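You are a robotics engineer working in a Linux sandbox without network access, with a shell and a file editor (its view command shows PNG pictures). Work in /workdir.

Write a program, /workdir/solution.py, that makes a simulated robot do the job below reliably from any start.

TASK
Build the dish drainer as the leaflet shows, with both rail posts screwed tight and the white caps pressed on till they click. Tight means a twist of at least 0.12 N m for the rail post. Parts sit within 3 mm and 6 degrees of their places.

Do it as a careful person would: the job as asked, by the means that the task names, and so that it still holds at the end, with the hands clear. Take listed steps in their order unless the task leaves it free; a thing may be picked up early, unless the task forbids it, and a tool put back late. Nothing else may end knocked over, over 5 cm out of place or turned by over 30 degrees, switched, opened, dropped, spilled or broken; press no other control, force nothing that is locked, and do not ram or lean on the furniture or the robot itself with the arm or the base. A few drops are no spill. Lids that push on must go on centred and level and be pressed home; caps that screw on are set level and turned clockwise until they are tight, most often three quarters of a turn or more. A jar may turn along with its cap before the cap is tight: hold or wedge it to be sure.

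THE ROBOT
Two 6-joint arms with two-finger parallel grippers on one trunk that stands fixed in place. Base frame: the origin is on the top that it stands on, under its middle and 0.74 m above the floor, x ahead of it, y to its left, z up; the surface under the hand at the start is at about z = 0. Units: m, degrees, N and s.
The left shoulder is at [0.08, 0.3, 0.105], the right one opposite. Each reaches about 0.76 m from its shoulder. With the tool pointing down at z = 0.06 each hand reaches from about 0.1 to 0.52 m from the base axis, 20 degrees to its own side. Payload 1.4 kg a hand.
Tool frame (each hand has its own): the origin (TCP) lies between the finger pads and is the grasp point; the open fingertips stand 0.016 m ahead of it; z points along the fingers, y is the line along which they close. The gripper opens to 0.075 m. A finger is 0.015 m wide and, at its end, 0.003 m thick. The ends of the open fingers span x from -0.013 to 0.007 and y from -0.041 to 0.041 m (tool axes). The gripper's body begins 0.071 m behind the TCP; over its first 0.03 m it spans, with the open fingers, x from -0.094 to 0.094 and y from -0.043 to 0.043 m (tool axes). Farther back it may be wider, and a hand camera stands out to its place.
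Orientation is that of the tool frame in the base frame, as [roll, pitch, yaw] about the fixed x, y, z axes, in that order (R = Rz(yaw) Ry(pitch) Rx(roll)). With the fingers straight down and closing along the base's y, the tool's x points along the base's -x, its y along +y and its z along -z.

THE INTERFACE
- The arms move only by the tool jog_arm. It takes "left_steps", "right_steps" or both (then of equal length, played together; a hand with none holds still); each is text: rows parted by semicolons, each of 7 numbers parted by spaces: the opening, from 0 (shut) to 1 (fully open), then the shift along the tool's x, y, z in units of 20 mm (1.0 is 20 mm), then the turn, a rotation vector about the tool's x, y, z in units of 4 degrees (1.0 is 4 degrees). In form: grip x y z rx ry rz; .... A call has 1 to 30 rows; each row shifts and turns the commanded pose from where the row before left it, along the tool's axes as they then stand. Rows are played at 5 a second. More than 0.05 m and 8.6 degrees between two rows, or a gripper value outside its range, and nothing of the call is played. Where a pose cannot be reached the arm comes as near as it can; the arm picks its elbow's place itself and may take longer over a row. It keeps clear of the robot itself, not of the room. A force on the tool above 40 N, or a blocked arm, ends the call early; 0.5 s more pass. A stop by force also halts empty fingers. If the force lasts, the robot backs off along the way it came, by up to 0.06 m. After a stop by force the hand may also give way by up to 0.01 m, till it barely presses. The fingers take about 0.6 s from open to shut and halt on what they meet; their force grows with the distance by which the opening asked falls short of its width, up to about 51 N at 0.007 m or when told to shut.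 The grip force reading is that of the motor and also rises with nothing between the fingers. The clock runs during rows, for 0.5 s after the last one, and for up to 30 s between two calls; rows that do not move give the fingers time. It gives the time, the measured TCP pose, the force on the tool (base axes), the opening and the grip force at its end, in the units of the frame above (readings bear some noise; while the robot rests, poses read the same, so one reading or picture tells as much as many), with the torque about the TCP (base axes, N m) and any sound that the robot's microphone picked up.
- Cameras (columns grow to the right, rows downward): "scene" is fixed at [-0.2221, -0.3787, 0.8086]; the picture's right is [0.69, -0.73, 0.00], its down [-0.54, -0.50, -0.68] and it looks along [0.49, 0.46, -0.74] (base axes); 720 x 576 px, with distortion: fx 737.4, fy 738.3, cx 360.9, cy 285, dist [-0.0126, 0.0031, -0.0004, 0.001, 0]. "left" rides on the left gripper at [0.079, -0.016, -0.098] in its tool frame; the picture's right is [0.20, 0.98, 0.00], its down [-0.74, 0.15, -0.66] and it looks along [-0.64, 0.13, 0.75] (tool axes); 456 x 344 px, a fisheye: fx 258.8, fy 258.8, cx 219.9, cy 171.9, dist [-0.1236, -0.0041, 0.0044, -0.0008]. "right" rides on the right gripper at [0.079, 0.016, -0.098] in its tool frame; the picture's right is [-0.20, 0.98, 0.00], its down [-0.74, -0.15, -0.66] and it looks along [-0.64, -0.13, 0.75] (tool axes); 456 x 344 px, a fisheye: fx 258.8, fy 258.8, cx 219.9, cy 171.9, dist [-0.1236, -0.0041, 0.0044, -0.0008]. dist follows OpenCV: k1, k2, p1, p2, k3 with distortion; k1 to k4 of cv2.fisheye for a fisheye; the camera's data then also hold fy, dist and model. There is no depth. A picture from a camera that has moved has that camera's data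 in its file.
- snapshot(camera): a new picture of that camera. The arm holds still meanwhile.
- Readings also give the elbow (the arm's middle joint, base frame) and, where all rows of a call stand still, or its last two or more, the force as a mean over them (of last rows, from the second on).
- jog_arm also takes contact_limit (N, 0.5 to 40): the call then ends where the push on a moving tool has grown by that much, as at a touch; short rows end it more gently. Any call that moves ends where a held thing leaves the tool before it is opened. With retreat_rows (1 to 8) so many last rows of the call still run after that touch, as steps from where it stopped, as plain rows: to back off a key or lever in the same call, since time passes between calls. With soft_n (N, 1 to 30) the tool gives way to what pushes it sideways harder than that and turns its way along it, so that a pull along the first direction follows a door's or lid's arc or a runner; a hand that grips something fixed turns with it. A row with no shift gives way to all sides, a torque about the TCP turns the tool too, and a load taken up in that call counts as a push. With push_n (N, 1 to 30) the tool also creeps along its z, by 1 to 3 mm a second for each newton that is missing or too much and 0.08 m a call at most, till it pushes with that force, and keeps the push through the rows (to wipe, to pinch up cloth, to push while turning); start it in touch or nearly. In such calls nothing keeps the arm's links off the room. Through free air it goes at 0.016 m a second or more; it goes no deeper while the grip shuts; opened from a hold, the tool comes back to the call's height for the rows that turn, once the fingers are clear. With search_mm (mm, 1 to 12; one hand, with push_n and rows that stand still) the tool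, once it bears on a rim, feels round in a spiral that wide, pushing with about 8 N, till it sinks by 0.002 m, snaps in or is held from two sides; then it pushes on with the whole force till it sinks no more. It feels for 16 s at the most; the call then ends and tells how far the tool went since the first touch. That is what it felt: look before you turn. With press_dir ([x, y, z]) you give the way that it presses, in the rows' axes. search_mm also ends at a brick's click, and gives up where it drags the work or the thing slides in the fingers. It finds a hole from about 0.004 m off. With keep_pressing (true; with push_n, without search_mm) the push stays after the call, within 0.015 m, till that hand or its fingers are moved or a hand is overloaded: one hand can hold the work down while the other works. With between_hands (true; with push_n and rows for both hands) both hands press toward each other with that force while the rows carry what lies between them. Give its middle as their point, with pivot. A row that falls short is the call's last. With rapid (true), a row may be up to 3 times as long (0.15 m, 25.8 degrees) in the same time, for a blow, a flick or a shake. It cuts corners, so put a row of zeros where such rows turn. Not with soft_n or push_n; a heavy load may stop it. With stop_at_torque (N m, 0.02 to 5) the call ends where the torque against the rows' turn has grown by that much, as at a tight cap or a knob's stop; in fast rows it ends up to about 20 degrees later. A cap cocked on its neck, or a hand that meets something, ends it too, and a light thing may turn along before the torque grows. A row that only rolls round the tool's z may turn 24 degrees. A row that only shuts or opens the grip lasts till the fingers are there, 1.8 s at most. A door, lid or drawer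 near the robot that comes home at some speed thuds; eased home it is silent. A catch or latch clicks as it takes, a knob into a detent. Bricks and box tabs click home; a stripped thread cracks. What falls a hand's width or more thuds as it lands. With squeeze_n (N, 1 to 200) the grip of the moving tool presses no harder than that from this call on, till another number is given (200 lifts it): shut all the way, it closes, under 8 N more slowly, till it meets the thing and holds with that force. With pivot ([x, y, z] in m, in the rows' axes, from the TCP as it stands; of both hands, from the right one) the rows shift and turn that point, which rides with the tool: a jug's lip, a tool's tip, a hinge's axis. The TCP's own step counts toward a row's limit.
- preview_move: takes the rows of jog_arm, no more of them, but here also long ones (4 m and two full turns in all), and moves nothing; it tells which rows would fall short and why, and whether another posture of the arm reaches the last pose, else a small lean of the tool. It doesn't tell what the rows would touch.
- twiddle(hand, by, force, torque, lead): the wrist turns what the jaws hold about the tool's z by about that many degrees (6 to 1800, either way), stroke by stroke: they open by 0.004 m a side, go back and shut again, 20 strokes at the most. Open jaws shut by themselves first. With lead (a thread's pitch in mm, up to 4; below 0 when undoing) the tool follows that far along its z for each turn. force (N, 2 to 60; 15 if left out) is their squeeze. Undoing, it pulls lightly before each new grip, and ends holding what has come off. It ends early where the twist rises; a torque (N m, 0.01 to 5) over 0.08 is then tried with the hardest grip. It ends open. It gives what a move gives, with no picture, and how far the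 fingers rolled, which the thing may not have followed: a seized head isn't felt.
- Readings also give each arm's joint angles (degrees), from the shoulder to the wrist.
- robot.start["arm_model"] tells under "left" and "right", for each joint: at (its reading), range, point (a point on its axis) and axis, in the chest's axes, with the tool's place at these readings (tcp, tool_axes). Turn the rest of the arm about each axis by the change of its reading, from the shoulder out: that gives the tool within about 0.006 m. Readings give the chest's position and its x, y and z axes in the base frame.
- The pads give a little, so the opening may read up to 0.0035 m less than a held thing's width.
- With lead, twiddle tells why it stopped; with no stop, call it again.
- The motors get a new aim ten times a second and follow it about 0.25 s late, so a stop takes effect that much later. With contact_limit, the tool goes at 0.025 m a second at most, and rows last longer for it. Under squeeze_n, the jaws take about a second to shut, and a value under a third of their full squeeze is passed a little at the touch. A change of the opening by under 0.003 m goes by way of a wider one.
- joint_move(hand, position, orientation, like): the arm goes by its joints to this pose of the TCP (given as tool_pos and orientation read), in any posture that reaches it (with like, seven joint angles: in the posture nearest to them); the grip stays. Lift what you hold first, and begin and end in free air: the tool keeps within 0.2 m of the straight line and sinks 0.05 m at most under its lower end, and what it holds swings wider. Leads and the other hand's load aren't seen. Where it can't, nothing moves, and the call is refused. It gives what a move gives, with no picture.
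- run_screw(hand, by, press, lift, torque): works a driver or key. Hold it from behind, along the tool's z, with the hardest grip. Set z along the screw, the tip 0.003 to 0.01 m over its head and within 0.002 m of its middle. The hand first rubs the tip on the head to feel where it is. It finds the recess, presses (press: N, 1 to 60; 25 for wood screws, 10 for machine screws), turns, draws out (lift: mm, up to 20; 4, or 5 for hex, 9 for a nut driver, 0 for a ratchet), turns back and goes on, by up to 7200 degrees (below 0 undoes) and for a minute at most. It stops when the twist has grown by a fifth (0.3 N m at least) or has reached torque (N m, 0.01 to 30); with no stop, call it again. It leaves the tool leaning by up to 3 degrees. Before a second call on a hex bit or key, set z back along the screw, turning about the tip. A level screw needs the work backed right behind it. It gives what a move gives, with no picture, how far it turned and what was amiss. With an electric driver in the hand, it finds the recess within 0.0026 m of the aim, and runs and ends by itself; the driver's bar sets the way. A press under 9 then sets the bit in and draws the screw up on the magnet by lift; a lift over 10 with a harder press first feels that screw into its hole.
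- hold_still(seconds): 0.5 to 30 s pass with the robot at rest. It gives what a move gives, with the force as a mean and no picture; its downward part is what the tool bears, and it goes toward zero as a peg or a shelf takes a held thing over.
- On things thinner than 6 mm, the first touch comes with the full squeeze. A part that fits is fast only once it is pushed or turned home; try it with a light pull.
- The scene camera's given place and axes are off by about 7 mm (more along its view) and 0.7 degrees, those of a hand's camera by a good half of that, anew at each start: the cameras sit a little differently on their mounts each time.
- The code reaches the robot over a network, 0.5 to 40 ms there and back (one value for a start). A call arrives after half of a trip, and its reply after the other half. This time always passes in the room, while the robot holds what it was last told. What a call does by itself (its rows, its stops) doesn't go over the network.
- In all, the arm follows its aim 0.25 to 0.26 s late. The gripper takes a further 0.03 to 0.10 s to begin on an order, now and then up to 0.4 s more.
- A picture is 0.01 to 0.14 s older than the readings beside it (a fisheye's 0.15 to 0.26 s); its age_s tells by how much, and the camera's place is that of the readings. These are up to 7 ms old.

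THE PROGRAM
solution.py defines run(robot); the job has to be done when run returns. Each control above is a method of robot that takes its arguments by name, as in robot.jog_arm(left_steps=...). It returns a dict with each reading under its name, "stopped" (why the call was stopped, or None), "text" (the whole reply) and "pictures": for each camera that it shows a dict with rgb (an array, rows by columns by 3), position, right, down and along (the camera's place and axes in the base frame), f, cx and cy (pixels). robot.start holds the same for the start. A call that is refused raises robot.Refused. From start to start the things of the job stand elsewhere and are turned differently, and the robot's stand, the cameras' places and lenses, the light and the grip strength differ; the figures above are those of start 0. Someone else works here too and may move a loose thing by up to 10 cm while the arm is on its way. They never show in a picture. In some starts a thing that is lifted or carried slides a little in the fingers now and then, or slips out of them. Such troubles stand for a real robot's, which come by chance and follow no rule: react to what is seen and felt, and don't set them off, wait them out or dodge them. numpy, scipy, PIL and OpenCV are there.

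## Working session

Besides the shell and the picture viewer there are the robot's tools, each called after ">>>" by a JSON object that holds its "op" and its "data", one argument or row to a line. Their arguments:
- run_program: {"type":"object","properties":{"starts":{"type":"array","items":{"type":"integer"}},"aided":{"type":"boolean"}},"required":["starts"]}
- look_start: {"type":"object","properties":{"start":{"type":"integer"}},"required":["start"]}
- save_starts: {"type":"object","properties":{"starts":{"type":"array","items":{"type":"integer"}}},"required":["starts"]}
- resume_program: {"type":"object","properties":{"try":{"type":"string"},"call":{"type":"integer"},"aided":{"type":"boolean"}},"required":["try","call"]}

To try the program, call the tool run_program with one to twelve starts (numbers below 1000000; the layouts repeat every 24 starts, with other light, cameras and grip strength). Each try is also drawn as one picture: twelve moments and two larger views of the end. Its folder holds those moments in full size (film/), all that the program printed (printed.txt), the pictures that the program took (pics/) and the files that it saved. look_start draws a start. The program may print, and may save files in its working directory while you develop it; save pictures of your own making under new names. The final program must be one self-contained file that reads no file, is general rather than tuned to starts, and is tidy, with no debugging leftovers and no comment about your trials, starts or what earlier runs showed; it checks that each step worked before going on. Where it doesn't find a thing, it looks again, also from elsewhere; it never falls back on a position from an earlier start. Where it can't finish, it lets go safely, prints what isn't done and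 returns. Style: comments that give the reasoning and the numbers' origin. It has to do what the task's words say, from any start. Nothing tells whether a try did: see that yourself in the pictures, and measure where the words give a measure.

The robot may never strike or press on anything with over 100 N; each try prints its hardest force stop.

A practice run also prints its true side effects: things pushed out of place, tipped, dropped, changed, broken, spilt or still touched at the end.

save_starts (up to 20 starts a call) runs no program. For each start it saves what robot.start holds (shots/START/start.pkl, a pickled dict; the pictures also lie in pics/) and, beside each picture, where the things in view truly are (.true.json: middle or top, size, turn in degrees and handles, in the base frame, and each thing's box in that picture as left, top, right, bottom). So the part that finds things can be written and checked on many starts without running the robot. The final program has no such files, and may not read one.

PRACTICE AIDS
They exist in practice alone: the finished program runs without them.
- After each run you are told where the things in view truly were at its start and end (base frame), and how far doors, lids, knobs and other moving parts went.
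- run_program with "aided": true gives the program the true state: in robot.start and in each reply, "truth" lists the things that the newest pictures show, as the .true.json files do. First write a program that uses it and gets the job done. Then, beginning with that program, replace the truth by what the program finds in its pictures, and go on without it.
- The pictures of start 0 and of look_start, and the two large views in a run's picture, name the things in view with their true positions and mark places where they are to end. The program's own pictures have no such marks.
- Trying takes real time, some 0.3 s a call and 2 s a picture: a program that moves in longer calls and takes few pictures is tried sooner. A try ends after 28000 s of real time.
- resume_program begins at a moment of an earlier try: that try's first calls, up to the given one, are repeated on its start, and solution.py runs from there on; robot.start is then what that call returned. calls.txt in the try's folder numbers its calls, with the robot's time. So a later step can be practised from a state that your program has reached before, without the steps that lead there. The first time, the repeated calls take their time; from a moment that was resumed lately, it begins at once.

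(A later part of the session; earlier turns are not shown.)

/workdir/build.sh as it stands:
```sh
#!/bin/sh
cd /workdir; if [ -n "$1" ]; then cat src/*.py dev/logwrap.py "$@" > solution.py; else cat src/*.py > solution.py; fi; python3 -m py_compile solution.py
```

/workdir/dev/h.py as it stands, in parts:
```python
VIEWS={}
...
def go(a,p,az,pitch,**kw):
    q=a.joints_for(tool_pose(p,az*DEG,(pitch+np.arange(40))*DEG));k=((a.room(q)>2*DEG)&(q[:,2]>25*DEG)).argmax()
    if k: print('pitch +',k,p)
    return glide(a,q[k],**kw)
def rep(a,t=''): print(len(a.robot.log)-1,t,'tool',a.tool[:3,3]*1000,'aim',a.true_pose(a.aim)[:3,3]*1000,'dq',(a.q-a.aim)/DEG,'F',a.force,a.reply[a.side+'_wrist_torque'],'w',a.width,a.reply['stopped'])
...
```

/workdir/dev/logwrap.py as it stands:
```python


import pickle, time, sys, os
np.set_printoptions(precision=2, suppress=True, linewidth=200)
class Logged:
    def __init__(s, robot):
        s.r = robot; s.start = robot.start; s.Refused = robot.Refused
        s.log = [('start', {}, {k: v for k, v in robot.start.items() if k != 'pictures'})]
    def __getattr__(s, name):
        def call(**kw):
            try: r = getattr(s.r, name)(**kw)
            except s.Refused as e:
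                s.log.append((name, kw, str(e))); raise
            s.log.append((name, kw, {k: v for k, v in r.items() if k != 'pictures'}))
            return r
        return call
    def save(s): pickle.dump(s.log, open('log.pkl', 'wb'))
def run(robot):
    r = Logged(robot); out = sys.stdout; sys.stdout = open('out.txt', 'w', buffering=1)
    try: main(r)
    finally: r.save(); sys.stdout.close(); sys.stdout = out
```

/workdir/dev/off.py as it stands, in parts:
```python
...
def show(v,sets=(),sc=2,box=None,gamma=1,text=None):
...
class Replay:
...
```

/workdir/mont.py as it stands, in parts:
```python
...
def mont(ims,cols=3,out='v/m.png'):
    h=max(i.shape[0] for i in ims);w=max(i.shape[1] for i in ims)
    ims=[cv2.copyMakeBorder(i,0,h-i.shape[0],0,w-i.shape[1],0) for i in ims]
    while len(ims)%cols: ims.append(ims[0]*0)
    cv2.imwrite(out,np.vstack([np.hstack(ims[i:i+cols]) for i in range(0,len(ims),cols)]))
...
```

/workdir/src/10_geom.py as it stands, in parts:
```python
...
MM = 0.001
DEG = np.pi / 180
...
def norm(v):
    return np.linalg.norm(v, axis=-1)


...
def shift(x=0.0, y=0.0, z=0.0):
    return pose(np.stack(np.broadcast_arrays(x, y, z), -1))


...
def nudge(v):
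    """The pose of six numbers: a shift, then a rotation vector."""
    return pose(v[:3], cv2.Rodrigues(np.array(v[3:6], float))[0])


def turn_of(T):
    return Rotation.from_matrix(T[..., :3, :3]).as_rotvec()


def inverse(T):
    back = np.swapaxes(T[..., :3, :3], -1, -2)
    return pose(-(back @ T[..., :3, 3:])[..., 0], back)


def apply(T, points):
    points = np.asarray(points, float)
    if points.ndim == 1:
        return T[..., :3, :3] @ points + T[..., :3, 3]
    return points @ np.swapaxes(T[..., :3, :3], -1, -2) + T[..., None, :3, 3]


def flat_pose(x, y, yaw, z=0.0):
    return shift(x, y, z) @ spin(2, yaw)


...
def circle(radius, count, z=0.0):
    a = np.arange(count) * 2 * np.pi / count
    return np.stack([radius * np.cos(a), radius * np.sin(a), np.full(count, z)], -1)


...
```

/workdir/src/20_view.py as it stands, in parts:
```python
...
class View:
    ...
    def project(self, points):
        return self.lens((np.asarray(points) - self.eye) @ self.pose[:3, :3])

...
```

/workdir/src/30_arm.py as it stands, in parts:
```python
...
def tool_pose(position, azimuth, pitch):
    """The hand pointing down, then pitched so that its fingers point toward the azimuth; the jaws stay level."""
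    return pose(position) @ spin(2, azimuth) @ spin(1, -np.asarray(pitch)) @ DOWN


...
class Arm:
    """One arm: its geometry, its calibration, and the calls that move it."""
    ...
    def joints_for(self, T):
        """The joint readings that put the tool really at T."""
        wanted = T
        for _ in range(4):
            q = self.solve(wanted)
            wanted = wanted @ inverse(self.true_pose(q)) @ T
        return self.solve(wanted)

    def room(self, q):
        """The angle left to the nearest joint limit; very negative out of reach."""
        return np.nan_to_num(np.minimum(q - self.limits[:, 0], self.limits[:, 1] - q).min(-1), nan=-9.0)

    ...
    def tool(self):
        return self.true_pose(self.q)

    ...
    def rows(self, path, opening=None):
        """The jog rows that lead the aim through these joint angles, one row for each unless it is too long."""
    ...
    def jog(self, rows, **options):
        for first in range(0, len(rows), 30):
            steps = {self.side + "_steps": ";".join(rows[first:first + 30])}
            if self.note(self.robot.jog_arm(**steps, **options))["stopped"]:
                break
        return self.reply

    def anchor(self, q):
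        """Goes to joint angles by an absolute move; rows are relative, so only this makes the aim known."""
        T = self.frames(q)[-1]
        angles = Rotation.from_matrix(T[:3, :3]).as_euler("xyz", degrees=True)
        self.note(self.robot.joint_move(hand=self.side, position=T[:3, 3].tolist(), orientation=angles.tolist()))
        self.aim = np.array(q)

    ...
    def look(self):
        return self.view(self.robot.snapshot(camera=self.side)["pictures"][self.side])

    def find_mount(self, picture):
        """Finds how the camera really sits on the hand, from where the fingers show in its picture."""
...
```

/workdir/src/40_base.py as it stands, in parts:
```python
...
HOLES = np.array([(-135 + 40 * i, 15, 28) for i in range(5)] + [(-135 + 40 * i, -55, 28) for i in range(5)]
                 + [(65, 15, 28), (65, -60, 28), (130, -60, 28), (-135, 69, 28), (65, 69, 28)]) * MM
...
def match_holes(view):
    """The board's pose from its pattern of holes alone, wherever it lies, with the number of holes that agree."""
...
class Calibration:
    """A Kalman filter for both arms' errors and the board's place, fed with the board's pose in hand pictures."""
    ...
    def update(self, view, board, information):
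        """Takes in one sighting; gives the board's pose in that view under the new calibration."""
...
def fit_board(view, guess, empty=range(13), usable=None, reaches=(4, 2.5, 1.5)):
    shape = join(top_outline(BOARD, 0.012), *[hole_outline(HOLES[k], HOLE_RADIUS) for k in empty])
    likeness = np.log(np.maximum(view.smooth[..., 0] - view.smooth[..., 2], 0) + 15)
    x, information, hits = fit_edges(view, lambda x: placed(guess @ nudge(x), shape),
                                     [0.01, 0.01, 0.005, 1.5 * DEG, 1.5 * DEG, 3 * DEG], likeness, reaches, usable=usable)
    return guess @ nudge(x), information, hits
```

```bash
cd /workdir; ls -d runs/*; cat runs/009*/out.txt; head -35 runs/010*/out.txt; ls -l --time-style=full-iso runs/009*/out.txt runs/010*/out.txt
```

```text
runs/003_start0
runs/004_start0
runs/005_start0
runs/006_start0
runs/007_start0
runs/008_start0
runs/009_start0
runs/009_start24
3 3 [1.   2.05 1.55 1.97 2.15 2.11] [0.5  0.95 1.45 1.03 0.85 0.89] 6.0
0 3 [1.08 2.46 1.86 2.41 2.45 2.59] [0.42 0.54 1.14 0.59 0.55 0.41] 7.1
0.1 1 [1.15 2.56 1.97 2.42 2.41 2.53] [0.4  0.54 1.13 0.68 0.69 0.57] 7.9
0.1 1 [1.38 2.47 1.91 2.44 2.4  2.5 ] [0.22 0.73 1.29 0.76 0.8  0.7 ] 8.6
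0.1 1 [1.39 2.78 2.27 2.74 2.86 2.86] [0.26 0.52 1.03 0.56 0.44 0.44] 9.3
0 1 [1.42 2.8  2.28 2.74 2.84 2.83] [0.23 0.5  1.02 0.56 0.46 0.47] 10.0
0.3 1 [1.61 2.97 2.55 3.24 2.85 2.95] [0.19 0.63 1.05 0.36 0.75 0.65] 10.7
0 1 [1.61 3.05 2.64 3.37 3.03 3.14] [0.19 0.55 0.96 0.23 0.57 0.46] 11.4
0 1 [1.64 3.04 2.63 3.37 3.02 3.11] [0.16 0.56 0.97 0.23 0.58 0.49] 12.2
0.05 1 [1.65 3.07 2.67 3.39 3.01 3.11] [0.18 0.58 0.98 0.26 0.64 0.54] 12.9
0.05 1 [1.66 3.09 2.71 3.4  3.01 3.1 ] [0.19 0.61 0.99 0.3  0.69 0.6 ] 13.6
1 1 [2.13 4.03 3.34 3.71 3.81 3.87] [0.22 0.67 1.36 0.99 0.89 0.83] 14.3
0 1 [2.14 4.05 3.43 3.91 4.03 4.15] [0.21 0.65 1.27 0.79 0.67 0.55] 15.0
0 1 [2.15 4.07 3.44 3.9  4.02 4.14] [0.2  0.63 1.26 0.8  0.68 0.56] 15.7
-0.4 1 [2.03 4.   3.41 3.85 4.04 4.15] [0.12 0.3  0.89 0.45 0.26 0.15] 16.4
-0.4 1 [1.85 3.95 3.38 3.85 3.94 4.13] [ 0.1  -0.05  0.52  0.05 -0.04 -0.23] 17.2
-0.4 1 [1.78 3.96 3.43 3.89 3.92 4.1 ] [-0.03 -0.46  0.07 -0.39 -0.42 -0.6 ] 17.9
-0.4 1 [1.54 3.91 3.46 3.84 3.88 3.77] [ 0.01 -0.81 -0.36 -0.74 -0.78 -0.67] 18.6
-0.4 1 [1.59 3.67 3.5  3.66 3.37 3.43] [-0.24 -0.97 -0.8  -0.96 -0.67 -0.73] 19.3
-0.4 1 [1.63 3.41 3.5  3.24 2.84 3.  ] [-0.48 -1.11 -1.2  -0.94 -0.54 -0.7 ] 20.1
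-0.4 1 [1.53 2.98 3.23 2.96 2.55 2.53] [-0.58 -1.08 -1.33 -1.06 -0.65 -0.63] 20.9
-0.4 1 [1.32 2.41 2.55 2.6  2.1  2.  ] [-0.57 -0.91 -1.05 -1.1  -0.6  -0.5 ] 21.6
-0.4 1 [1.06 2.   2.19 2.11 1.69 1.5 ] [-0.51 -0.9  -1.09 -1.01 -0.59 -0.4 ] 22.3
0 3 [1.04 1.89 2.1  1.92 1.56 1.42] [-0.49 -0.79 -1.   -0.82 -0.46 -0.32] 23.4
-0.1 1 [0.88 1.66 1.72 1.77 1.59 1.47] [-0.38 -0.66 -0.72 -0.77 -0.59 -0.47] 24.3
-0.1 1 [0.9  1.43 1.49 1.56 1.5  1.45] [-0.45 -0.53 -0.59 -0.66 -0.6  -0.55] 25.0
-2 1 [ 0.   -0.49 -0.37  0.11 -0.15 -0.09] [-0.55 -0.61 -0.73 -1.21 -0.95 -1.01] 25.8
0 1 [ 0.01 -0.62 -0.49 -0.39 -0.54 -0.62] [-0.56 -0.48 -0.61 -0.71 -0.56 -0.48] 26.5
0 1 [-0.   -0.64 -0.52 -0.4  -0.53 -0.62] [-0.55 -0.46 -0.58 -0.7  -0.57 -0.48] 27.2
3 1 [0.78 0.92 0.07 0.6  0.68 0.5 ] [0.17 0.98 1.83 1.3  1.22 1.4 ] 27.9
0 1 [0.96 1.04 0.26 1.08 1.11 0.97] [-0.01  0.86  1.64  0.82  0.79  0.93] 28.6
0 1 [0.95 1.07 0.3  1.1  1.16 1.07] [0.   0.83 1.6  0.8  0.74 0.83] 29.3
-3 1 [ 0.15 -0.66 -0.02  0.24 -0.01 -0.4 ] [-0.7  -0.44 -1.08 -1.34 -1.09 -0.7 ] 30.1
0 1 [ 0.03 -0.87 -0.26 -0.21 -0.54 -0.99] [-0.58 -0.23 -0.84 -0.89 -0.56 -0.11] 30.8
0 1 [ 0.03 -0.88 -0.29 -0.24 -0.54 -0.99] [-0.58 -0.22 -0.81 -0.86 -0.56 -0.11] 31.5
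3 3 [1.36 2.07 1.7  1.91 1.73 2.02] [0.14 0.93 1.3  1.09 1.27 0.98] 35.1
0 3 [1.37 2.1  1.75 2.13 2.18 2.3 ] [0.13 0.9  1.25 0.87 0.82 0.7 ] 36.2
0.1 1 [1.35 2.05 1.68 2.03 2.29 2.38] [0.2  1.05 1.42 1.07 0.81 0.72] 37.0
0.1 1 [1.33 2.14 1.82 2.21 2.6  2.59] [0.27 1.06 1.38 0.99 0.6  0.61] 37.7
0.1 1 [1.37 2.17 1.88 2.28 2.69 2.73] [0.28 1.13 1.42 1.02 0.61 0.57] 38.4
0 1 [1.38 2.19 1.9  2.28 2.69 2.72] [0.27 1.11 1.4  1.02 0.61 0.58] 39.1
0.3 1 [1.51 2.16 1.82 2.35 2.68 3.04] [0.29 1.44 1.78 1.25 0.92 0.56] 39.9
0 1 [1.44 2.57 2.3  3.09 3.22 3.28] [0.36 1.03 1.3  0.51 0.38 0.32] 40.6
0 1 [1.45 2.59 2.32 3.09 3.22 3.27] [0.35 1.01 1.28 0.51 0.38 0.33] 41.4
0.05 1 [1.48 2.56 2.31 3.06 3.11 3.24] [0.34 1.09 1.34 0.59 0.54 0.41] 42.1
0.05 1 [1.52 2.56 2.31 3.05 3.08 3.2 ] [0.33 1.14 1.39 0.65 0.62 0.5 ] 42.8
1 1 [1.97 3.41 3.05 3.66 3.91 4.08] [0.38 1.29 1.65 1.04 0.79 0.62] 43.5
0 1 [2.02 3.51 3.25 4.04 4.01 4.28] [0.33 1.19 1.45 0.66 0.69 0.42] 44.2
0 1 [2.01 3.45 3.15 3.91 4.05 4.26] [0.34 1.25 1.55 0.79 0.65 0.44] 45.0
-0.4 1 [1.97 3.48 3.26 4.   4.08 4.3 ] [ 0.18  0.82  1.04  0.3   0.22 -0.  ] 45.7
-0.4 1 [1.95 3.47 3.27 3.99 4.03 4.23] [-0.    0.43  0.63 -0.09 -0.13 -0.33] 46.4
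-0.4 1 [1.8  3.46 3.32 4.05 4.04 4.11] [-0.05  0.04  0.18 -0.55 -0.54 -0.61] 47.1
-0.4 1 [1.66 3.51 3.42 3.82 3.96 3.67] [-0.11 -0.41 -0.32 -0.72 -0.86 -0.57] 47.8
-0.4 1 [1.65 3.39 3.24 3.55 3.48 3.45] [-0.3  -0.69 -0.54 -0.85 -0.78 -0.75] 48.5
-0.4 1 [1.49 3.39 3.12 3.38 3.16 2.77] [-0.34 -1.09 -0.82 -1.08 -0.86 -0.47] 49.3
-0.4 1 [1.38 3.14 2.59 2.67 2.66 2.5 ] [-0.43 -1.24 -0.69 -0.77 -0.76 -0.6 ] 50.1
-0.4 1 [1.07 2.76 2.28 2.4  2.36 2.41] [-0.32 -1.26 -0.78 -0.9  -0.86 -0.91] 50.8
-0.4 1 [0.84 2.17 1.4  1.74 2.04 1.79] [-0.29 -1.07 -0.3  -0.64 -0.94 -0.69] 51.5
0 3 [0.76 2.13 1.37 1.51 2.01 1.71] [-0.21 -1.03 -0.27 -0.41 -0.91 -0.61] 52.6
-0.1 1 [0.78 2.21 1.51 1.67 1.96 1.72] [-0.28 -1.21 -0.51 -0.67 -0.96 -0.72] 53.4
-0.1 1 [0.8  2.1  1.34 1.59 1.34 1.46] [-0.35 -1.2  -0.44 -0.69 -0.44 -0.56] 54.1
-2 1 [-0.11  0.18  0.02  0.34 -0.14 -0.1 ] [-0.44 -1.28 -1.12 -1.44 -0.96 -1.  ] 54.8
0 1 [-0.09  0.13  0.04 -0.   -0.71 -0.75] [-0.46 -1.23 -1.14 -1.1  -0.39 -0.35] 55.5
0 1 [-0.15  0.1  -0.08 -0.05 -0.57 -0.69] [-0.4  -1.2  -1.02 -1.05 -0.53 -0.41] 56.2
3 1 [0.69 0.5  0.3  0.55 0.59 0.66] [0.26 1.4  1.6  1.35 1.31 1.24] 56.9
0 1 [0.82 0.72 0.49 1.02 1.06 1.16] [0.13 1.18 1.41 0.88 0.84 0.74] 57.7
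0 1 [0.82 0.72 0.51 1.04 1.06 1.16] [0.13 1.18 1.39 0.86 0.84 0.74] 58.4
-3 1 [-0.1  -0.17 -0.98 -0.24 -0.23 -0.4 ] [-0.45 -0.93 -0.12 -0.86 -0.87 -0.7 ] 59.2
0 1 [-0.11 -0.15 -0.96 -0.48 -0.66 -0.68] [-0.44 -0.95 -0.14 -0.62 -0.44 -0.42] 59.9
0 1 [-0.08 -0.17 -0.96 -0.51 -0.77 -0.71] [-0.47 -0.93 -0.14 -0.59 -0.33 -0.39] 60.6
3 3 [1.01 2.36 1.63 1.84 2.18 2.19] [0.49 0.64 1.37 1.16 0.82 0.81] 6.1
0 3 [1.06 2.45 1.79 2.05 2.54 2.5 ] [0.44 0.55 1.21 0.95 0.46 0.5 ] 7.2
0.1 1 [1.3  2.82 2.22 2.41 2.48 2.67] [0.25 0.28 0.88 0.69 0.62 0.43] 7.9
0.1 1 [1.62 2.81 2.22 2.62 2.46 2.66] [-0.02  0.39  0.98  0.58  0.74  0.54] 8.6
0.1 1 [1.47 2.83 2.28 2.69 2.67 2.88] [0.18 0.47 1.02 0.61 0.63 0.42] 9.3
0 1 [1.49 2.85 2.3  2.69 2.71 2.95] [0.16 0.45 1.   0.61 0.59 0.35] 10.1
0.3 1 [1.56 3.19 2.43 2.93 3.07 3.18] [0.24 0.41 1.17 0.67 0.53 0.42] 10.8
0 1 [1.59 3.15 2.43 2.98 3.14 3.33] [0.21 0.45 1.17 0.62 0.46 0.27] 11.5
0 1 [1.6  3.18 2.47 3.   3.14 3.33] [0.2  0.42 1.13 0.6  0.46 0.27] 12.2
0.05 1 [1.63 3.19 2.5  3.01 3.12 3.3 ] [0.2  0.46 1.15 0.64 0.53 0.35] 12.9
0.05 1 [1.64 3.21 2.54 3.03 3.12 3.29] [0.21 0.49 1.16 0.67 0.58 0.41] 13.7
1 1 [2.31 4.04 3.46 3.79 3.64 3.71] [0.04 0.66 1.24 0.91 1.06 0.99] 14.4
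0 1 [2.32 3.96 3.42 4.04 3.7  3.89] [0.03 0.74 1.28 0.66 1.   0.81] 15.1
0 1 [2.33 3.99 3.45 4.05 3.69 3.88] [0.02 0.71 1.25 0.65 1.01 0.82] 15.8
-0.4 1 [2.22 4.01 3.51 4.09 3.7  3.89] [-0.07  0.29  0.79  0.21  0.6   0.41] 16.5
-0.4 1 [2.06 4.07 3.65 4.16 3.68 3.86] [-0.11 -0.17  0.25 -0.26  0.22  0.04] 17.2
-0.4 1 [1.99 3.97 3.58 4.09 3.62 3.92] [-0.24 -0.47 -0.08 -0.59 -0.12 -0.42] 18.0
-0.4 1 [1.92 3.86 3.49 3.78 3.46 3.69] [-0.37 -0.76 -0.39 -0.68 -0.36 -0.59] 18.7
-0.4 1 [1.57 3.63 3.55 3.57 3.5  3.44] [-0.22 -0.93 -0.85 -0.87 -0.8  -0.74] 19.4
-0.4 1 [1.37 2.81 2.96 3.13 3.04 2.96] [-0.22 -0.51 -0.66 -0.83 -0.74 -0.66] 20.1
-0.4 1 [1.25 2.55 2.65 2.74 2.79 2.6 ] [-0.3  -0.65 -0.75 -0.84 -0.89 -0.7 ] 20.8
-0.4 1 [1.26 2.29 2.32 2.29 2.03 2.22] [-0.51 -0.79 -0.82 -0.79 -0.53 -0.72] 21.6
-0.4 1 [0.7  1.71 1.78 1.72 2.07 1.98] [-0.15 -0.61 -0.68 -0.62 -0.97 -0.88] 22.4
0 3 [0.71 1.8  1.88 1.8  1.67 1.62] [-0.16 -0.7  -0.78 -0.7  -0.57 -0.52] 23.5
-0.1 1 [0.7  1.78 1.85 1.79 1.67 1.63] [-0.2  -0.78 -0.85 -0.79 -0.67 -0.63] 24.2
-0.1 1 [0.72 1.41 1.62 1.52 1.6  1.43] [-0.27 -0.51 -0.72 -0.62 -0.7  -0.53] 24.9
-2 1 [-0.34 -0.56 -0.34  0.13  0.02 -0.14] [-0.21 -0.54 -0.76 -1.23 -1.12 -0.96] 25.7
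0 1 [-0.33 -0.61 -0.45 -0.44 -0.22 -0.6 ] [-0.22 -0.49 -0.65 -0.66 -0.88 -0.5 ] 26.4
0 1 [-0.34 -0.63 -0.46 -0.44 -0.21 -0.59] [-0.21 -0.47 -0.64 -0.66 -0.89 -0.51] 27.1
3 1 [0.57 1.28 0.54 0.82 0.88 0.68] [0.38 0.62 1.36 1.08 1.02 1.22] 27.8
0 1 [0.68 1.31 0.57 1.26 1.43 1.22] [0.27 0.59 1.33 0.64 0.47 0.68] 28.6
0 1 [0.67 1.33 0.61 1.28 1.48 1.31] [0.28 0.57 1.29 0.62 0.42 0.59] 29.3
-3 1 [-0.14 -0.34  0.13  0.28  0.18 -0.06] [-0.41 -0.76 -1.23 -1.38 -1.28 -1.04] 30.0
0 1 [-0.2  -0.41  0.08 -0.03 -0.33 -0.62] [-0.35 -0.69 -1.18 -1.07 -0.77 -0.48] 30.7
0 1 [-0.21 -0.43  0.04 -0.04 -0.33 -0.61] [-0.34 -0.67 -1.14 -1.06 -0.77 -0.49] 31.4
3 3 [1.08 1.72 1.21 1.65 1.97 2.21] [0.42 1.28 1.79 1.35 1.03 0.79] 35.1
0 3 [1.09 1.86 1.35 1.87 2.23 2.42] [0.41 1.14 1.65 1.13 0.77 0.58] 36.2
0.1 1 [1.09 2.07 1.65 2.17 2.46 2.71] [0.46 1.03 1.45 0.93 0.64 0.39] 36.9
0.1 1 [1.26 2.17 1.9  2.41 2.38 2.68] [0.34 1.03 1.3  0.79 0.82 0.52] 37.7
0.1 1 [1.26 2.18 1.91 2.63 2.65 2.9 ] [0.39 1.12 1.39 0.67 0.65 0.4 ] 38.4
0 1 [1.3  2.2  1.96 2.77 2.65 2.98] [0.35 1.1  1.34 0.53 0.65 0.32] 39.1
0.3 1 [1.53 2.57 2.38 2.95 2.69 2.99] [0.27 1.03 1.22 0.65 0.91 0.61] 39.8
0 1 [1.54 2.58 2.4  3.09 2.74 3.01] [0.26 1.02 1.2  0.51 0.86 0.59] 40.5
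0 1 [1.55 2.59 2.44 3.11 2.73 3.01] [0.25 1.01 1.16 0.49 0.87 0.59] 41.2
0.05 1 [1.55 2.63 2.51 3.17 2.79 3.1 ] [0.28 1.02 1.14 0.48 0.86 0.55] 42.0
0.05 1 [1.72 2.63 2.55 3.19 2.75 3.03] [0.13 1.07 1.15 0.51 0.95 0.67] 42.7
1 1 [2.12 3.31 3.14 3.72 3.87 3.92] [0.23 1.39 1.56 0.98 0.83 0.78] 43.6
0 1 [2.09 3.56 3.54 4.04 3.99 4.08] [0.26 1.14 1.16 0.66 0.71 0.62] 44.3
0 1 [2.1  3.58 3.56 4.04 3.99 4.07] [0.25 1.12 1.14 0.66 0.71 0.63] 45.1
-0.4 1 [2.13 3.55 3.59 4.04 3.88 4.03] [0.02 0.75 0.71 0.26 0.42 0.27] 45.8
-0.4 1 [1.91 3.58 3.74 4.17 3.89 4.05] [ 0.04  0.32  0.16 -0.27  0.01 -0.15] 46.5
-0.4 1 [1.78 3.47 3.63 4.08 3.94 4.05] [-0.03  0.03 -0.13 -0.58 -0.44 -0.55] 47.3
-0.4 1 [1.86 3.49 3.65 3.77 3.53 3.58] [-0.31 -0.39 -0.55 -0.67 -0.43 -0.48] 48.0
-0.4 1 [1.77 3.45 3.67 3.73 3.34 3.14] [-0.42 -0.75 -0.97 -1.03 -0.64 -0.44] 48.8
-0.4 1 [1.61 3.46 3.21 3.18 3.15 2.85] [-0.46 -1.16 -0.91 -0.88 -0.85 -0.55] 49.5
-0.4 1 [1.32 3.1  2.89 3.1  2.67 2.33] [-0.37 -1.2  -0.99 -1.2  -0.77 -0.43] 50.2
-0.4 1 [0.89 2.62 2.29 2.62 2.59 2.11] [-0.14 -1.12 -0.79 -1.12 -1.09 -0.61] 50.9
-0.4 1 [0.82 1.97 1.64 2.08 1.77 1.77] [-0.27 -0.87 -0.54 -0.98 -0.67 -0.67] 51.7
0 3 [0.82 1.89 1.6  1.82 1.59 1.61] [-0.27 -0.79 -0.5  -0.72 -0.49 -0.51] 52.8
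-0.1 1 [0.81 1.88 1.58 1.82 1.6  1.62] [-0.31 -0.88 -0.58 -0.82 -0.6  -0.62] 53.5
-0.1 1 [0.81 1.89 1.61 1.85 1.36 1.47] [-0.36 -0.99 -0.71 -0.95 -0.46 -0.57] 54.2
-2 1 [-0.27 -0.14 -0.21  0.45 -0.07 -0.12] [-0.28 -0.96 -0.89 -1.55 -1.03 -0.98] 54.9
0 1 [-0.34 -0.27 -0.22  0.03 -0.41 -0.36] [-0.21 -0.83 -0.88 -1.13 -0.69 -0.74] 55.6
0 1 [-0.35 -0.29 -0.26  0.   -0.4  -0.35] [-0.2  -0.81 -0.84 -1.1  -0.7  -0.75] 56.4
3 1 [0.39 0.38 0.29 0.78 0.92 1.  ] [0.56 1.52 1.61 1.12 0.98 0.9 ] 57.1
0 1 [0.52 0.56 0.26 1.1  1.42 1.43] [0.43 1.34 1.64 0.8  0.48 0.47] 57.8
0 1 [0.51 0.59 0.33 1.16 1.49 1.52] [0.44 1.31 1.57 0.74 0.41 0.38] 58.5
-3 1 [ 0.03  0.13 -0.09  0.12 -0.6  -0.47] [-0.58 -1.23 -1.01 -1.22 -0.5  -0.63] 59.5
0 1 [-0.02 -0.01 -0.43 -0.41 -0.63 -0.83] [-0.53 -1.09 -0.67 -0.69 -0.47 -0.27] 60.2
0 1 [-0.03 -0.02 -0.44 -0.41 -0.62 -0.82] [-0.52 -1.08 -0.66 -0.69 -0.48 -0.28] 60.9
-rw-r--r-- 1 agent agent 5491 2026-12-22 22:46:28.565466844 +0000 runs/009_start0/out.txt
-rw-r--r-- 1 agent agent 5491 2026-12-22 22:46:25.833466729 +0000 runs/009_start24/out.txthead: cannot open 'runs/010*/out.txt' for reading: No such file or directory
ls: cannot access 'runs/010*/out.txt': No such file or directory
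```

```bash
cd /workdir; cat >> dev/h.py <<'E'
BAND=np.array([.32,.8,.95,.7,.6,.5])*DEG
def follow(a,path,opening=None,still=1,**kw):
    """friction feed-forward"""
    last=a.q;lag=np.clip(a.aim-a.q,-1.5*BAND,1.5*BAND);aims=[]
    for q in path:
        assert a.room(q)>0,q/DEG
        mv=np.abs(q-last)>0.12*DEG;lag=np.where(mv,np.sign(q-last)*BAND+getattr(a,'bias',0),lag);last=np.where(mv,q,last);aims.append(q+lag)
    return a.jog(a.rows(aims+aims[-1:]*still,opening),**kw)
def line(a,T,step=0.02,**kw):
    T0=a.tool;d=inverse(T0)@T;v=np.r_[d[:3,3],turn_of(d)];n=int(max(norm(v[:3])/step,norm(v[3:])/(5*DEG)))+1
    return follow(a,a.joints_for(np.array([T0@nudge(v*(k+1)/n) for k in range(n)])),**kw)
def settle(a,T,point=np.zeros(3),tol=0.5*MM,n=5):
    a.bias=np.zeros(6);es=[]
    for i in range(n):
        q=a.joints_for(T);q0=a.q
        line(a,T)
        e=apply(a.tool,point)-apply(T,point);es.append(e*1000)
        if norm(e[:2])<tol and abs(e[2])<1.5*MM: break
        s=np.sign(q-a.q);stuck=s==np.sign(q-q0)
        a.bias=np.where(stuck&(np.abs(q-q0)>.12*DEG),a.aim-a.q-s*BAND,0)
    a.bias=np.zeros(6);print('  settle',*es)
def grip(a,o,**kw): return a.jog(a.rows([a.aim]*2,o),**kw)
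def extra(r): return {k:v for k,v in r.items() if k not in('text','pictures','truth','clock') and not any(k.endswith(s) for s in('tool_pos','orientation','ft_force','torque','gripper_width','gripper_force','joint angles','elbow','position','axes','mean force')) and v is not None}
def setupL(robot):
    arms=[Arm(robot,h) for h in('left','right')];a=L=arms[0]
    print(a.find_mount(robot.start['pictures'][a.side]))
    go(a,a.tool[:3,3]+[0,0,0.04],0,5,still=0);go(a,a.tool[:3,3]+[0,0,0.06],0,20,still=0);a.anchor(a.aim)
    cal=Calibration(arms,flat_pose(.385,.076,-91*DEG));cal.doubt[-3:,-3:]=np.diag([1e-4,1e-4,.3*DEG])**2
    for p,az,pi in [((.36,.2,.2),-20,15),((.33,.1,.13),10,0),((.3,.16,.12),-50,10),((.43,.2,.12),-20,30)]:
        go(a,p,az,pi,opening=0.03);sight(a,cal,True)
    return L,cal
def sight(a,cal,match=False,empty=range(13)):
    v=a.look();T,n=match_holes(v) if match else (None,0)
    T,info,hits=fit_board(v,T if n>=8 else cal.board,empty);T=cal.update(v,T,info);print(len(a.robot.log)-1,'sight',n,round(hits.mean(),2),round(cal.surprise,1),(inverse(cal.board)@T)[:3,3]*1000,cal.state[-3:]*[1000,1000,1/DEG])
    VIEWS.setdefault('board',[]).append(v);v.board=T
    return T
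E
cat > dev/e3.py <<'E'
def main(robot):
    L,cal=setupL(robot)
    go(L,(.3,.26,.15),10,20,opening=.04)
    peg=flat_pose(.260,.326,0,.006);G=tool_pose(apply(peg,np.array([0,0,.080])),10*DEG,30*DEG)
    line(L,shift(z=.05)@G,still=3);L.look();settle(L,G,tol=1*MM);L.look();grip(L,0);rep(L,'gripped');inhand=inverse(L.tool)@peg;tip=inhand[:3,3].copy();print('tip',tip*1000);tip[1]=0
    L.look();line(L,shift(z=.03)@G,step=.006,still=0);line(L,shift(z=.11)@G,still=3);rep(L,'lifted');L.look()
    def over(B,k,dx,dy,dz):
        T=tool_pose((0,0,0),-20*DEG,30*DEG);T[:3,3]=apply(B,HOLES[k])+np.array([dx,dy,dz])*MM-T[:3,:3]@tip;return T
    def where(t): rep(L,t);print('    TIP',(apply(L.tool,tip)-apply(B,HOLES[1]))*1000,extra(L.reply))
    line(L,over(cal.board,1,0,0,80),still=0);line(L,over(cal.board,1,0,0,10),still=3);B=sight(L,cal)
    for dx,dy in((0,0),(0,1),(0,-1),(1.5,0),(-1.5,0),(0,2.5)):
        settle(L,over(B,1,dx,dy,4),tip);line(L,over(B,1,dx,dy,-8),step=.002,still=2);where((dx,dy));B=sight(L,cal);line(L,over(B,1,dx,dy,8),step=.005)
    for dx,dy in((0,2.5),(-3,0)):
        settle(L,over(B,1,dx,dy,3),tip);t=L.reply['clock']
        L.jog(L.rows([L.aim]*5),push_n=10,search_mm=5,press_dir=(-L.tool[2,:3]).tolist());where('search');print(L.reply['clock']-t,L.reply['text']);B=sight(L,cal)
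        L.aim=L.q.copy();line(L,over(B,1,0,0,12),step=.005);where('up');L.anchor(L.q);B=sight(L,cal)
E
./build.sh dev/h.py dev/e3.py
```

```text
(no output)
```

>>> {"op": "run_program", "data": {
  "starts": [0],
  "aided": true
}}

```text
start 0: the program ran to its end; ended at 125 s after 90 calls; force stops 0; side effects: dd peg5 is still touched; picture: runs/010_start0/film.png
truly, at the start (base frame, m): drainer base middle [0.385, 0.076, 0.014], turned -91.0 degrees; plate peg middle [0.253, 0.38, 0.054], turned -83.0 degrees; plate peg middle [0.298, 0.385, 0.054], turned -83.0 degrees; plate peg middle [0.343, 0.391, 0.054], turned -83.0 degrees; plate peg middle [0.387, 0.397, 0.054], turned -83.0 degrees; plate peg middle [0.432, 0.403, 0.054], turned -83.0 degrees; plate peg middle [0.26, 0.326, 0.054], turned -83.0 degrees; plate peg middle [0.305, 0.332, 0.054], turned -83.0 degrees; plate peg middle [0.349, 0.338, 0.054], turned -83.0 degrees; plate peg middle [0.394, 0.343, 0.054], turned -83.0 degrees; plate peg middle [0.439, 0.349, 0.054], turned -83.0 degrees; glass peg middle [0.34, -0.137, 0.074], turned -110.0 degrees; glass peg middle [0.387, -0.154, 0.074], turned -110.0 degrees; glass peg middle [0.434, -0.171, 0.074], turned -110.0 degrees; cloth rail middle [0.245, 0.108, 0.008], turned -92.0 degrees; cutlery cup middle [0.045, -0.093, 0.05], turned 99.0 degrees
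truly, at the end (base frame, m): drainer base middle [0.385, 0.076, 0.014], turned -91.0 degrees; plate peg middle [0.253, 0.38, 0.054], turned -83.0 degrees; plate peg middle [0.298, 0.385, 0.054], turned -83.0 degrees; plate peg middle [0.342, 0.391, 0.054], turned -83.0 degrees; plate peg middle [0.387, 0.397, 0.054], turned -83.0 degrees; plate peg middle [0.432, 0.403, 0.054], turned -83.0 degrees; plate peg middle [0.39, 0.166, 0.075], turned -118.0 degrees; plate peg middle [0.305, 0.332, 0.054], turned -83.0 degrees; plate peg middle [0.349, 0.337, 0.054], turned -83.0 degrees; plate peg middle [0.394, 0.343, 0.054], turned -83.0 degrees; plate peg middle [0.439, 0.349, 0.054], turned -83.0 degrees; glass peg middle [0.34, -0.137, 0.074], turned -110.0 degrees; glass peg middle [0.387, -0.154, 0.074], turned -110.0 degrees; glass peg middle [0.434, -0.171, 0.074], turned -110.0 degrees; cloth rail middle [0.245, 0.108, 0.008], turned -92.0 degrees; cutlery cup middle [0.045, -0.093, 0.05], turned 99.0 degrees
```

```bash
cd /workdir; cat runs/010*/out.txt
```

```text
True
5 sight 14 1.0 1.4 [ 0.02  0.03 -0.02] [385.    76.   -90.97]
7 sight 12 1.0 5.5 [ 0.31 -0.19  0.04] [385.    76.   -90.91]
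9 sight 12 1.0 1.9 [-0.11  0.19  0.23] [385.    76.   -90.93]
11 sight 8 1.0 9.6 [-0.2   0.63 -0.03] [385.    76.   -90.81]
  settle [-2.85 -0.47  1.26] [-0.29  0.78 -1.33]
18 gripped tool [259.8  326.91  84.38] aim [261.91 326.69  80.66] dq [ 0.47 -0.56 -0.65  1.19 -0.53 -0.64] F [-0.2  0.6  1.2] [-0.02, 0.09, -0.03] w 0.0107 None
tip [38.89 -1.2  68.05]
21 lifted tool [260.22 326.18 194.49] aim [260.57 326.57 197.84] dq [ 0.58 -0.03  0.71 -0.31 -0.79 -0.01] F [-1.4 -0.1 -4.6] [-0.03, -0.09, 0.03] w 0.0107 None
25 sight 0 0.95 11.3 [ 0.94 -0.89 -0.28] [385.    76.   -90.87]
  settle [-0.57  1.72  0.81] [-1.03  0.01 -1.33] [ 0.54 -1.12 -0.19] [-1.88 -0.31 -0.79] [0.42 1.18 0.25]
31 (0, 0) tool [399.12 169.15 106.29] aim [398.34 169.97  89.15] dq [ 0.13 -1.39 -2.14  2.27 -0.48 -0.34] F [0.2 1.2 8.5] [0.09, 0.31, -0.04] w 0.0107 None
    TIP [-0.88 -0.86  0.04] {"left joints allow a turn about the tool's z of": [120.0, -120.0]}
32 sight 0 0.94 3.5 [ 0.3  -0.12 -0.55] [385.    76.   -90.87]
  settle [-1.2  -0.07  2.22] [ 0.05  1.3  -1.51] [-1.37  1.36 -0.17] [-1.87  0.65  0.72] [ 1.85 -0.55  1.59]
39 (0, 1) tool [400.93 170.7  105.16] aim [398.92 172.02  88.78] dq [ 0.05 -1.26 -2.02  1.81 -0.32 -0.38] F [ 1.7 -0.8  3.5] [0.05, 0.12, -0.03] w 0.0107 None
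    TIP [ 0.77 -0.02 -0.71] {"left joints allow a turn about the tool's z of": [120.0, -120.0]}
40 sight 0 0.93 14.1 [ 0.25  1.08 -1.35] [385.    76.   -90.86]
  settle [-2.77  1.85 -1.46] [-1.2   0.64 -0.32] [ 1.1  -0.28  1.61] [ 2.83 -1.16  2.14] [-2.75  1.5  -1.37]
47 (0, -1) tool [399.94 170.13 106.88] aim [399.45 168.92  87.92] dq [ 0.35 -1.55 -2.45  2.91 -0.31 -0.31] F [-0.3  0.7 11.3] [0.15, 0.41, -0.07] w 0.0107 None
    TIP [-1.7  -0.37  1.82] {"left joints allow a turn about the tool's z of": [120.0, -120.0]}
48 sight 0 0.94 0.8 [ 0.08 -0.07 -0.1 ] [385.    76.   -90.85]
  settle [-1.81  1.8  -0.82] [-1.06 -1.08 -0.1 ] [ 0.22  0.77 -0.11] [-0.   -1.34  2.1 ] [0.72 0.46 0.83]
55 (1.5, 0) tool [401.62 171.94 106.71] aim [400.71 171.64  89.29] dq [-0.05 -1.27 -2.4   2.65  0.48  0.41] F [-0.9 -0.9  8.3] [0.17, 0.34, 0.09] w 0.0107 None
    TIP [0.67 1.08 0.29] {"left joints allow a turn about the tool's z of": [120.0, -120.0]}
56 sight 0 0.94 10.2 [-1.08  0.37  0.03] [385.    76.   -90.84]
  settle [-2.04  1.33 -1.32] [ 0.03  0.41 -0.31]
60 (-1.5, 0) tool [398.8  171.89 106.87] aim [397.73 172.05  89.12] dq [-0.11 -1.38 -2.31  2.47  0.47  0.38] F [ 0.3 -0.5  9.6] [0.09, 0.32, 0.0] w 0.0107 None
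    TIP [-2.2  -0.21  0.65] {"left joints allow a turn about the tool's z of": [120.0, -120.0]}
61 sight 0 0.91 2.0 [-0.31 -0.17 -0.05] [385.    76.   -90.84]
  settle [-1.21  0.48  1.07] [0.32 0.46 0.13] [-0.45  0.39 -0.55] [-0.46  0.58 -0.65] [ 1.78 -0.22  1.48]
68 (0, 2.5) tool [400.94 174.04 106.9 ] aim [399.25 174.38  89.22] dq [-0.16 -1.35 -2.27  2.27  0.64  0.6 ] F [-1.8 -0.6  7.9] [0.11, 0.24, 0.08] w 0.0104 None
    TIP [0.37 2.73 0.59] {"left joints allow a turn about the tool's z of": [120.0, -120.0]}
69 sight 0 0.92 5.1 [-0.85  0.38  0.11] [385.    76.   -90.83]
  settle [-1.36  0.13  2.43] [-0.37  0.78 -1.16] [-1.07  1.19  1.08] [-1.88  1.59  0.4 ] [-2.06 -0.22 -0.02]
76 search tool [399.61 177.73 105.51] aim [401.21 172.91 100.97] dq [  1.42  -8.18  10.34 -11.43  -1.69  -0.28] F [-0.3 -1.4  8.1] [-0.05, 0.08, 0.06] w 0.0107 None
    TIP [8.74 0.29 0.07] {"left joints allow a turn about the tool's z of": [120.0, -120.0], 'the left tool went since the first touch': [-0.0008, 0.0022, -0.0006]}
17.5 clock: 97.8
left_tool_pos: [0.3991, 0.1737, 0.1133]
left_orientation: [-176.4, 41.4, 164.1]
left_ft_force: [-0.3, -1.4, 8.1]
left_mean force: [-1.13, 0.36, 9.25]
left_wrist_torque: [-0.05, 0.08, 0.06]
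left_gripper_width: 0.0107
left_gripper_force: 50.9
left_joint angles: [19.5, -7.1, 0.0, 121.1, 24.5, 88.8, 2.7]
left_elbow: [0.0481, 0.3039, 0.367]
right_tool_pos: [0.3985, -0.2937, 0.1249]
right_orientation: [179.3, -0.5, 179.7]
right_ft_force: [-0.2, -0.7, -0.2]
right_mean force: [-0.03, 0.02, -0.03]
right_wrist_torque: [-0.01, 0.03, -0.02]
right_gripper_width: 0.0751
right_gripper_force: 0.1
right_joint angles: [0.6, 25.4, 0.0, 73.6, 81.6, 89.3, 0.9]
right_elbow: [0.1931, -0.2991, 0.3439]
left joints allow a turn about the tool's z of: [120.0, -120.0]
the left tool went since the first touch: [-0.0008, 0.0022, -0.0006]
chest position: [0.0, -0.0001, 0.1048]
chest axes: [[1.0, 0.0, 0.0001], [0.0, 1.0, 0.0], [-0.0001, 0.0, 1.0]]
77 sight 0 0.85 23.7 [-1.99 -1.08 -0.62] [385.    76.   -90.84]
78 up tool [405.79 171.98 105.33] aim [401.54 172.1  117.66] dq [ 0.6   0.49  2.61 -3.91 -0.95 -0.46] F [-1.3  0.6  2.2] [-0.17, -0.17, -0.03] w 0.0107 None
    TIP [ 5.88 -1.09 -0.47] {"left joints allow a turn about the tool's z of": [120.0, -120.0]}
80 sight 0 0.93 4.6 [ 0.23 -0.54  0.61] [385.    76.   -90.85]
  settle [-0.38 -1.19 -2.28] [-1.9   1.21 -1.47] [-2.87  2.18 -2.12] [ 0.3   1.29 -0.49] [-0.43 -1.72  0.07]
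86 search tool [403.63 161.92 106.39] aim [404.13 162.69 113.82] dq [ -1.47  -7.61  13.25 -15.69   2.89   0.28] F [4.9 0.1 8. ] [0.12, -0.09, -0.01] w 0.0107 None
    TIP [ 17.72 -12.97   0.82] {"left joints allow a turn about the tool's z of": [130.0, -110.0], 'the left tool went since the first touch': [-0.0007, -0.0025, -0.0003]}
18.200000000000003 clock: 122.9
left_tool_pos: [0.4022, 0.1575, 0.1143]
left_orientation: [-178.8, 44.0, 162.2]
left_ft_force: [4.9, 0.1, 8.0]
left_mean force: [-1.39, 1.03, 8.8]
left_wrist_torque: [0.12, -0.09, -0.01]
left_gripper_width: 0.0107
left_gripper_force: 51.1
left_joint angles: [23.4, -6.9, 0.0, 121.9, 21.0, 92.7, 4.0]
left_elbow: [0.049, 0.305, 0.3672]
right_tool_pos: [0.3985, -0.2937, 0.1249]
right_orientation: [179.3, -0.5, 179.7]
right_ft_force: [0.0, 0.0, 0.3]
right_mean force: [-0.04, 0.07, 0.0]
right_wrist_torque: [-0.01, -0.01, -0.02]
right_gripper_width: 0.0751
right_gripper_force: 0.0
right_joint angles: [0.6, 25.4, 0.0, 73.6, 81.6, 89.3, 0.9]
right_elbow: [0.1931, -0.2991, 0.3439]
left joints allow a turn about the tool's z of: [130.0, -110.0]
the left tool went since the first touch: [-0.0007, -0.0025, -0.0003]
chest position: [0.0, -0.0001, 0.1048]
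chest axes: [[1.0, 0.0, 0.0001], [0.0, 1.0, 0.0], [-0.0001, 0.0, 1.0]]
87 sight 0 0.88 3.7 [ 0.26 -0.18  0.54] [382.11  74.21 -91.18]
88 up tool [393.81 165.78 105.37] aim [400.33 168.81 118.37] dq [-0.39 -0.11  2.84 -1.94 -0.79  0.86] F [-1.1 -0.2  2.5] [-0.03, -0.22, 0.0] w 0.0107 None
    TIP [-7.34 -4.13 -1.1 ] {"left joints allow a turn about the tool's z of": [130.0, -120.0]}
90 sight 0 0.95 29.1 [-1.18  1.38  0.7 ] [383.86  75.43 -90.94]
```

```bash
cd /workdir; cat > /tmp/a.py <<'E'
exec(open('dev/off.py').read());exec(open('dev/h.py').read());exec(open('dev/e3.py').read())
import io,contextlib
r=Replay(10);ALL=[]
_l=Arm.look
def lk(s): v=_l(s);ALL.append(v);return v
Arm.look=lk
with contextlib.redirect_stdout(io.StringIO()):
    try: main(r)
    except End: pass
ims=[show(v,sc=1) for v in ALL[4:9]]+[show(ALL[i],sc=1) for i in(-4,-2,-1)]
mont(ims,4)
ims=[]
for v in ALL[8:]:
    c=v.project(apply(v.board,HOLES[1]));ims.append(show(v,[v.project(apply(v.board,HOLES[1]+circle(.0063,12)))],sc=7,box=(c[0]-22,c[1]-18,c[0]+22,c[1]+26)))
mont(ims,6,'v/m2.png')
E
python3 /tmp/a.py
```

```text
(no output)
```

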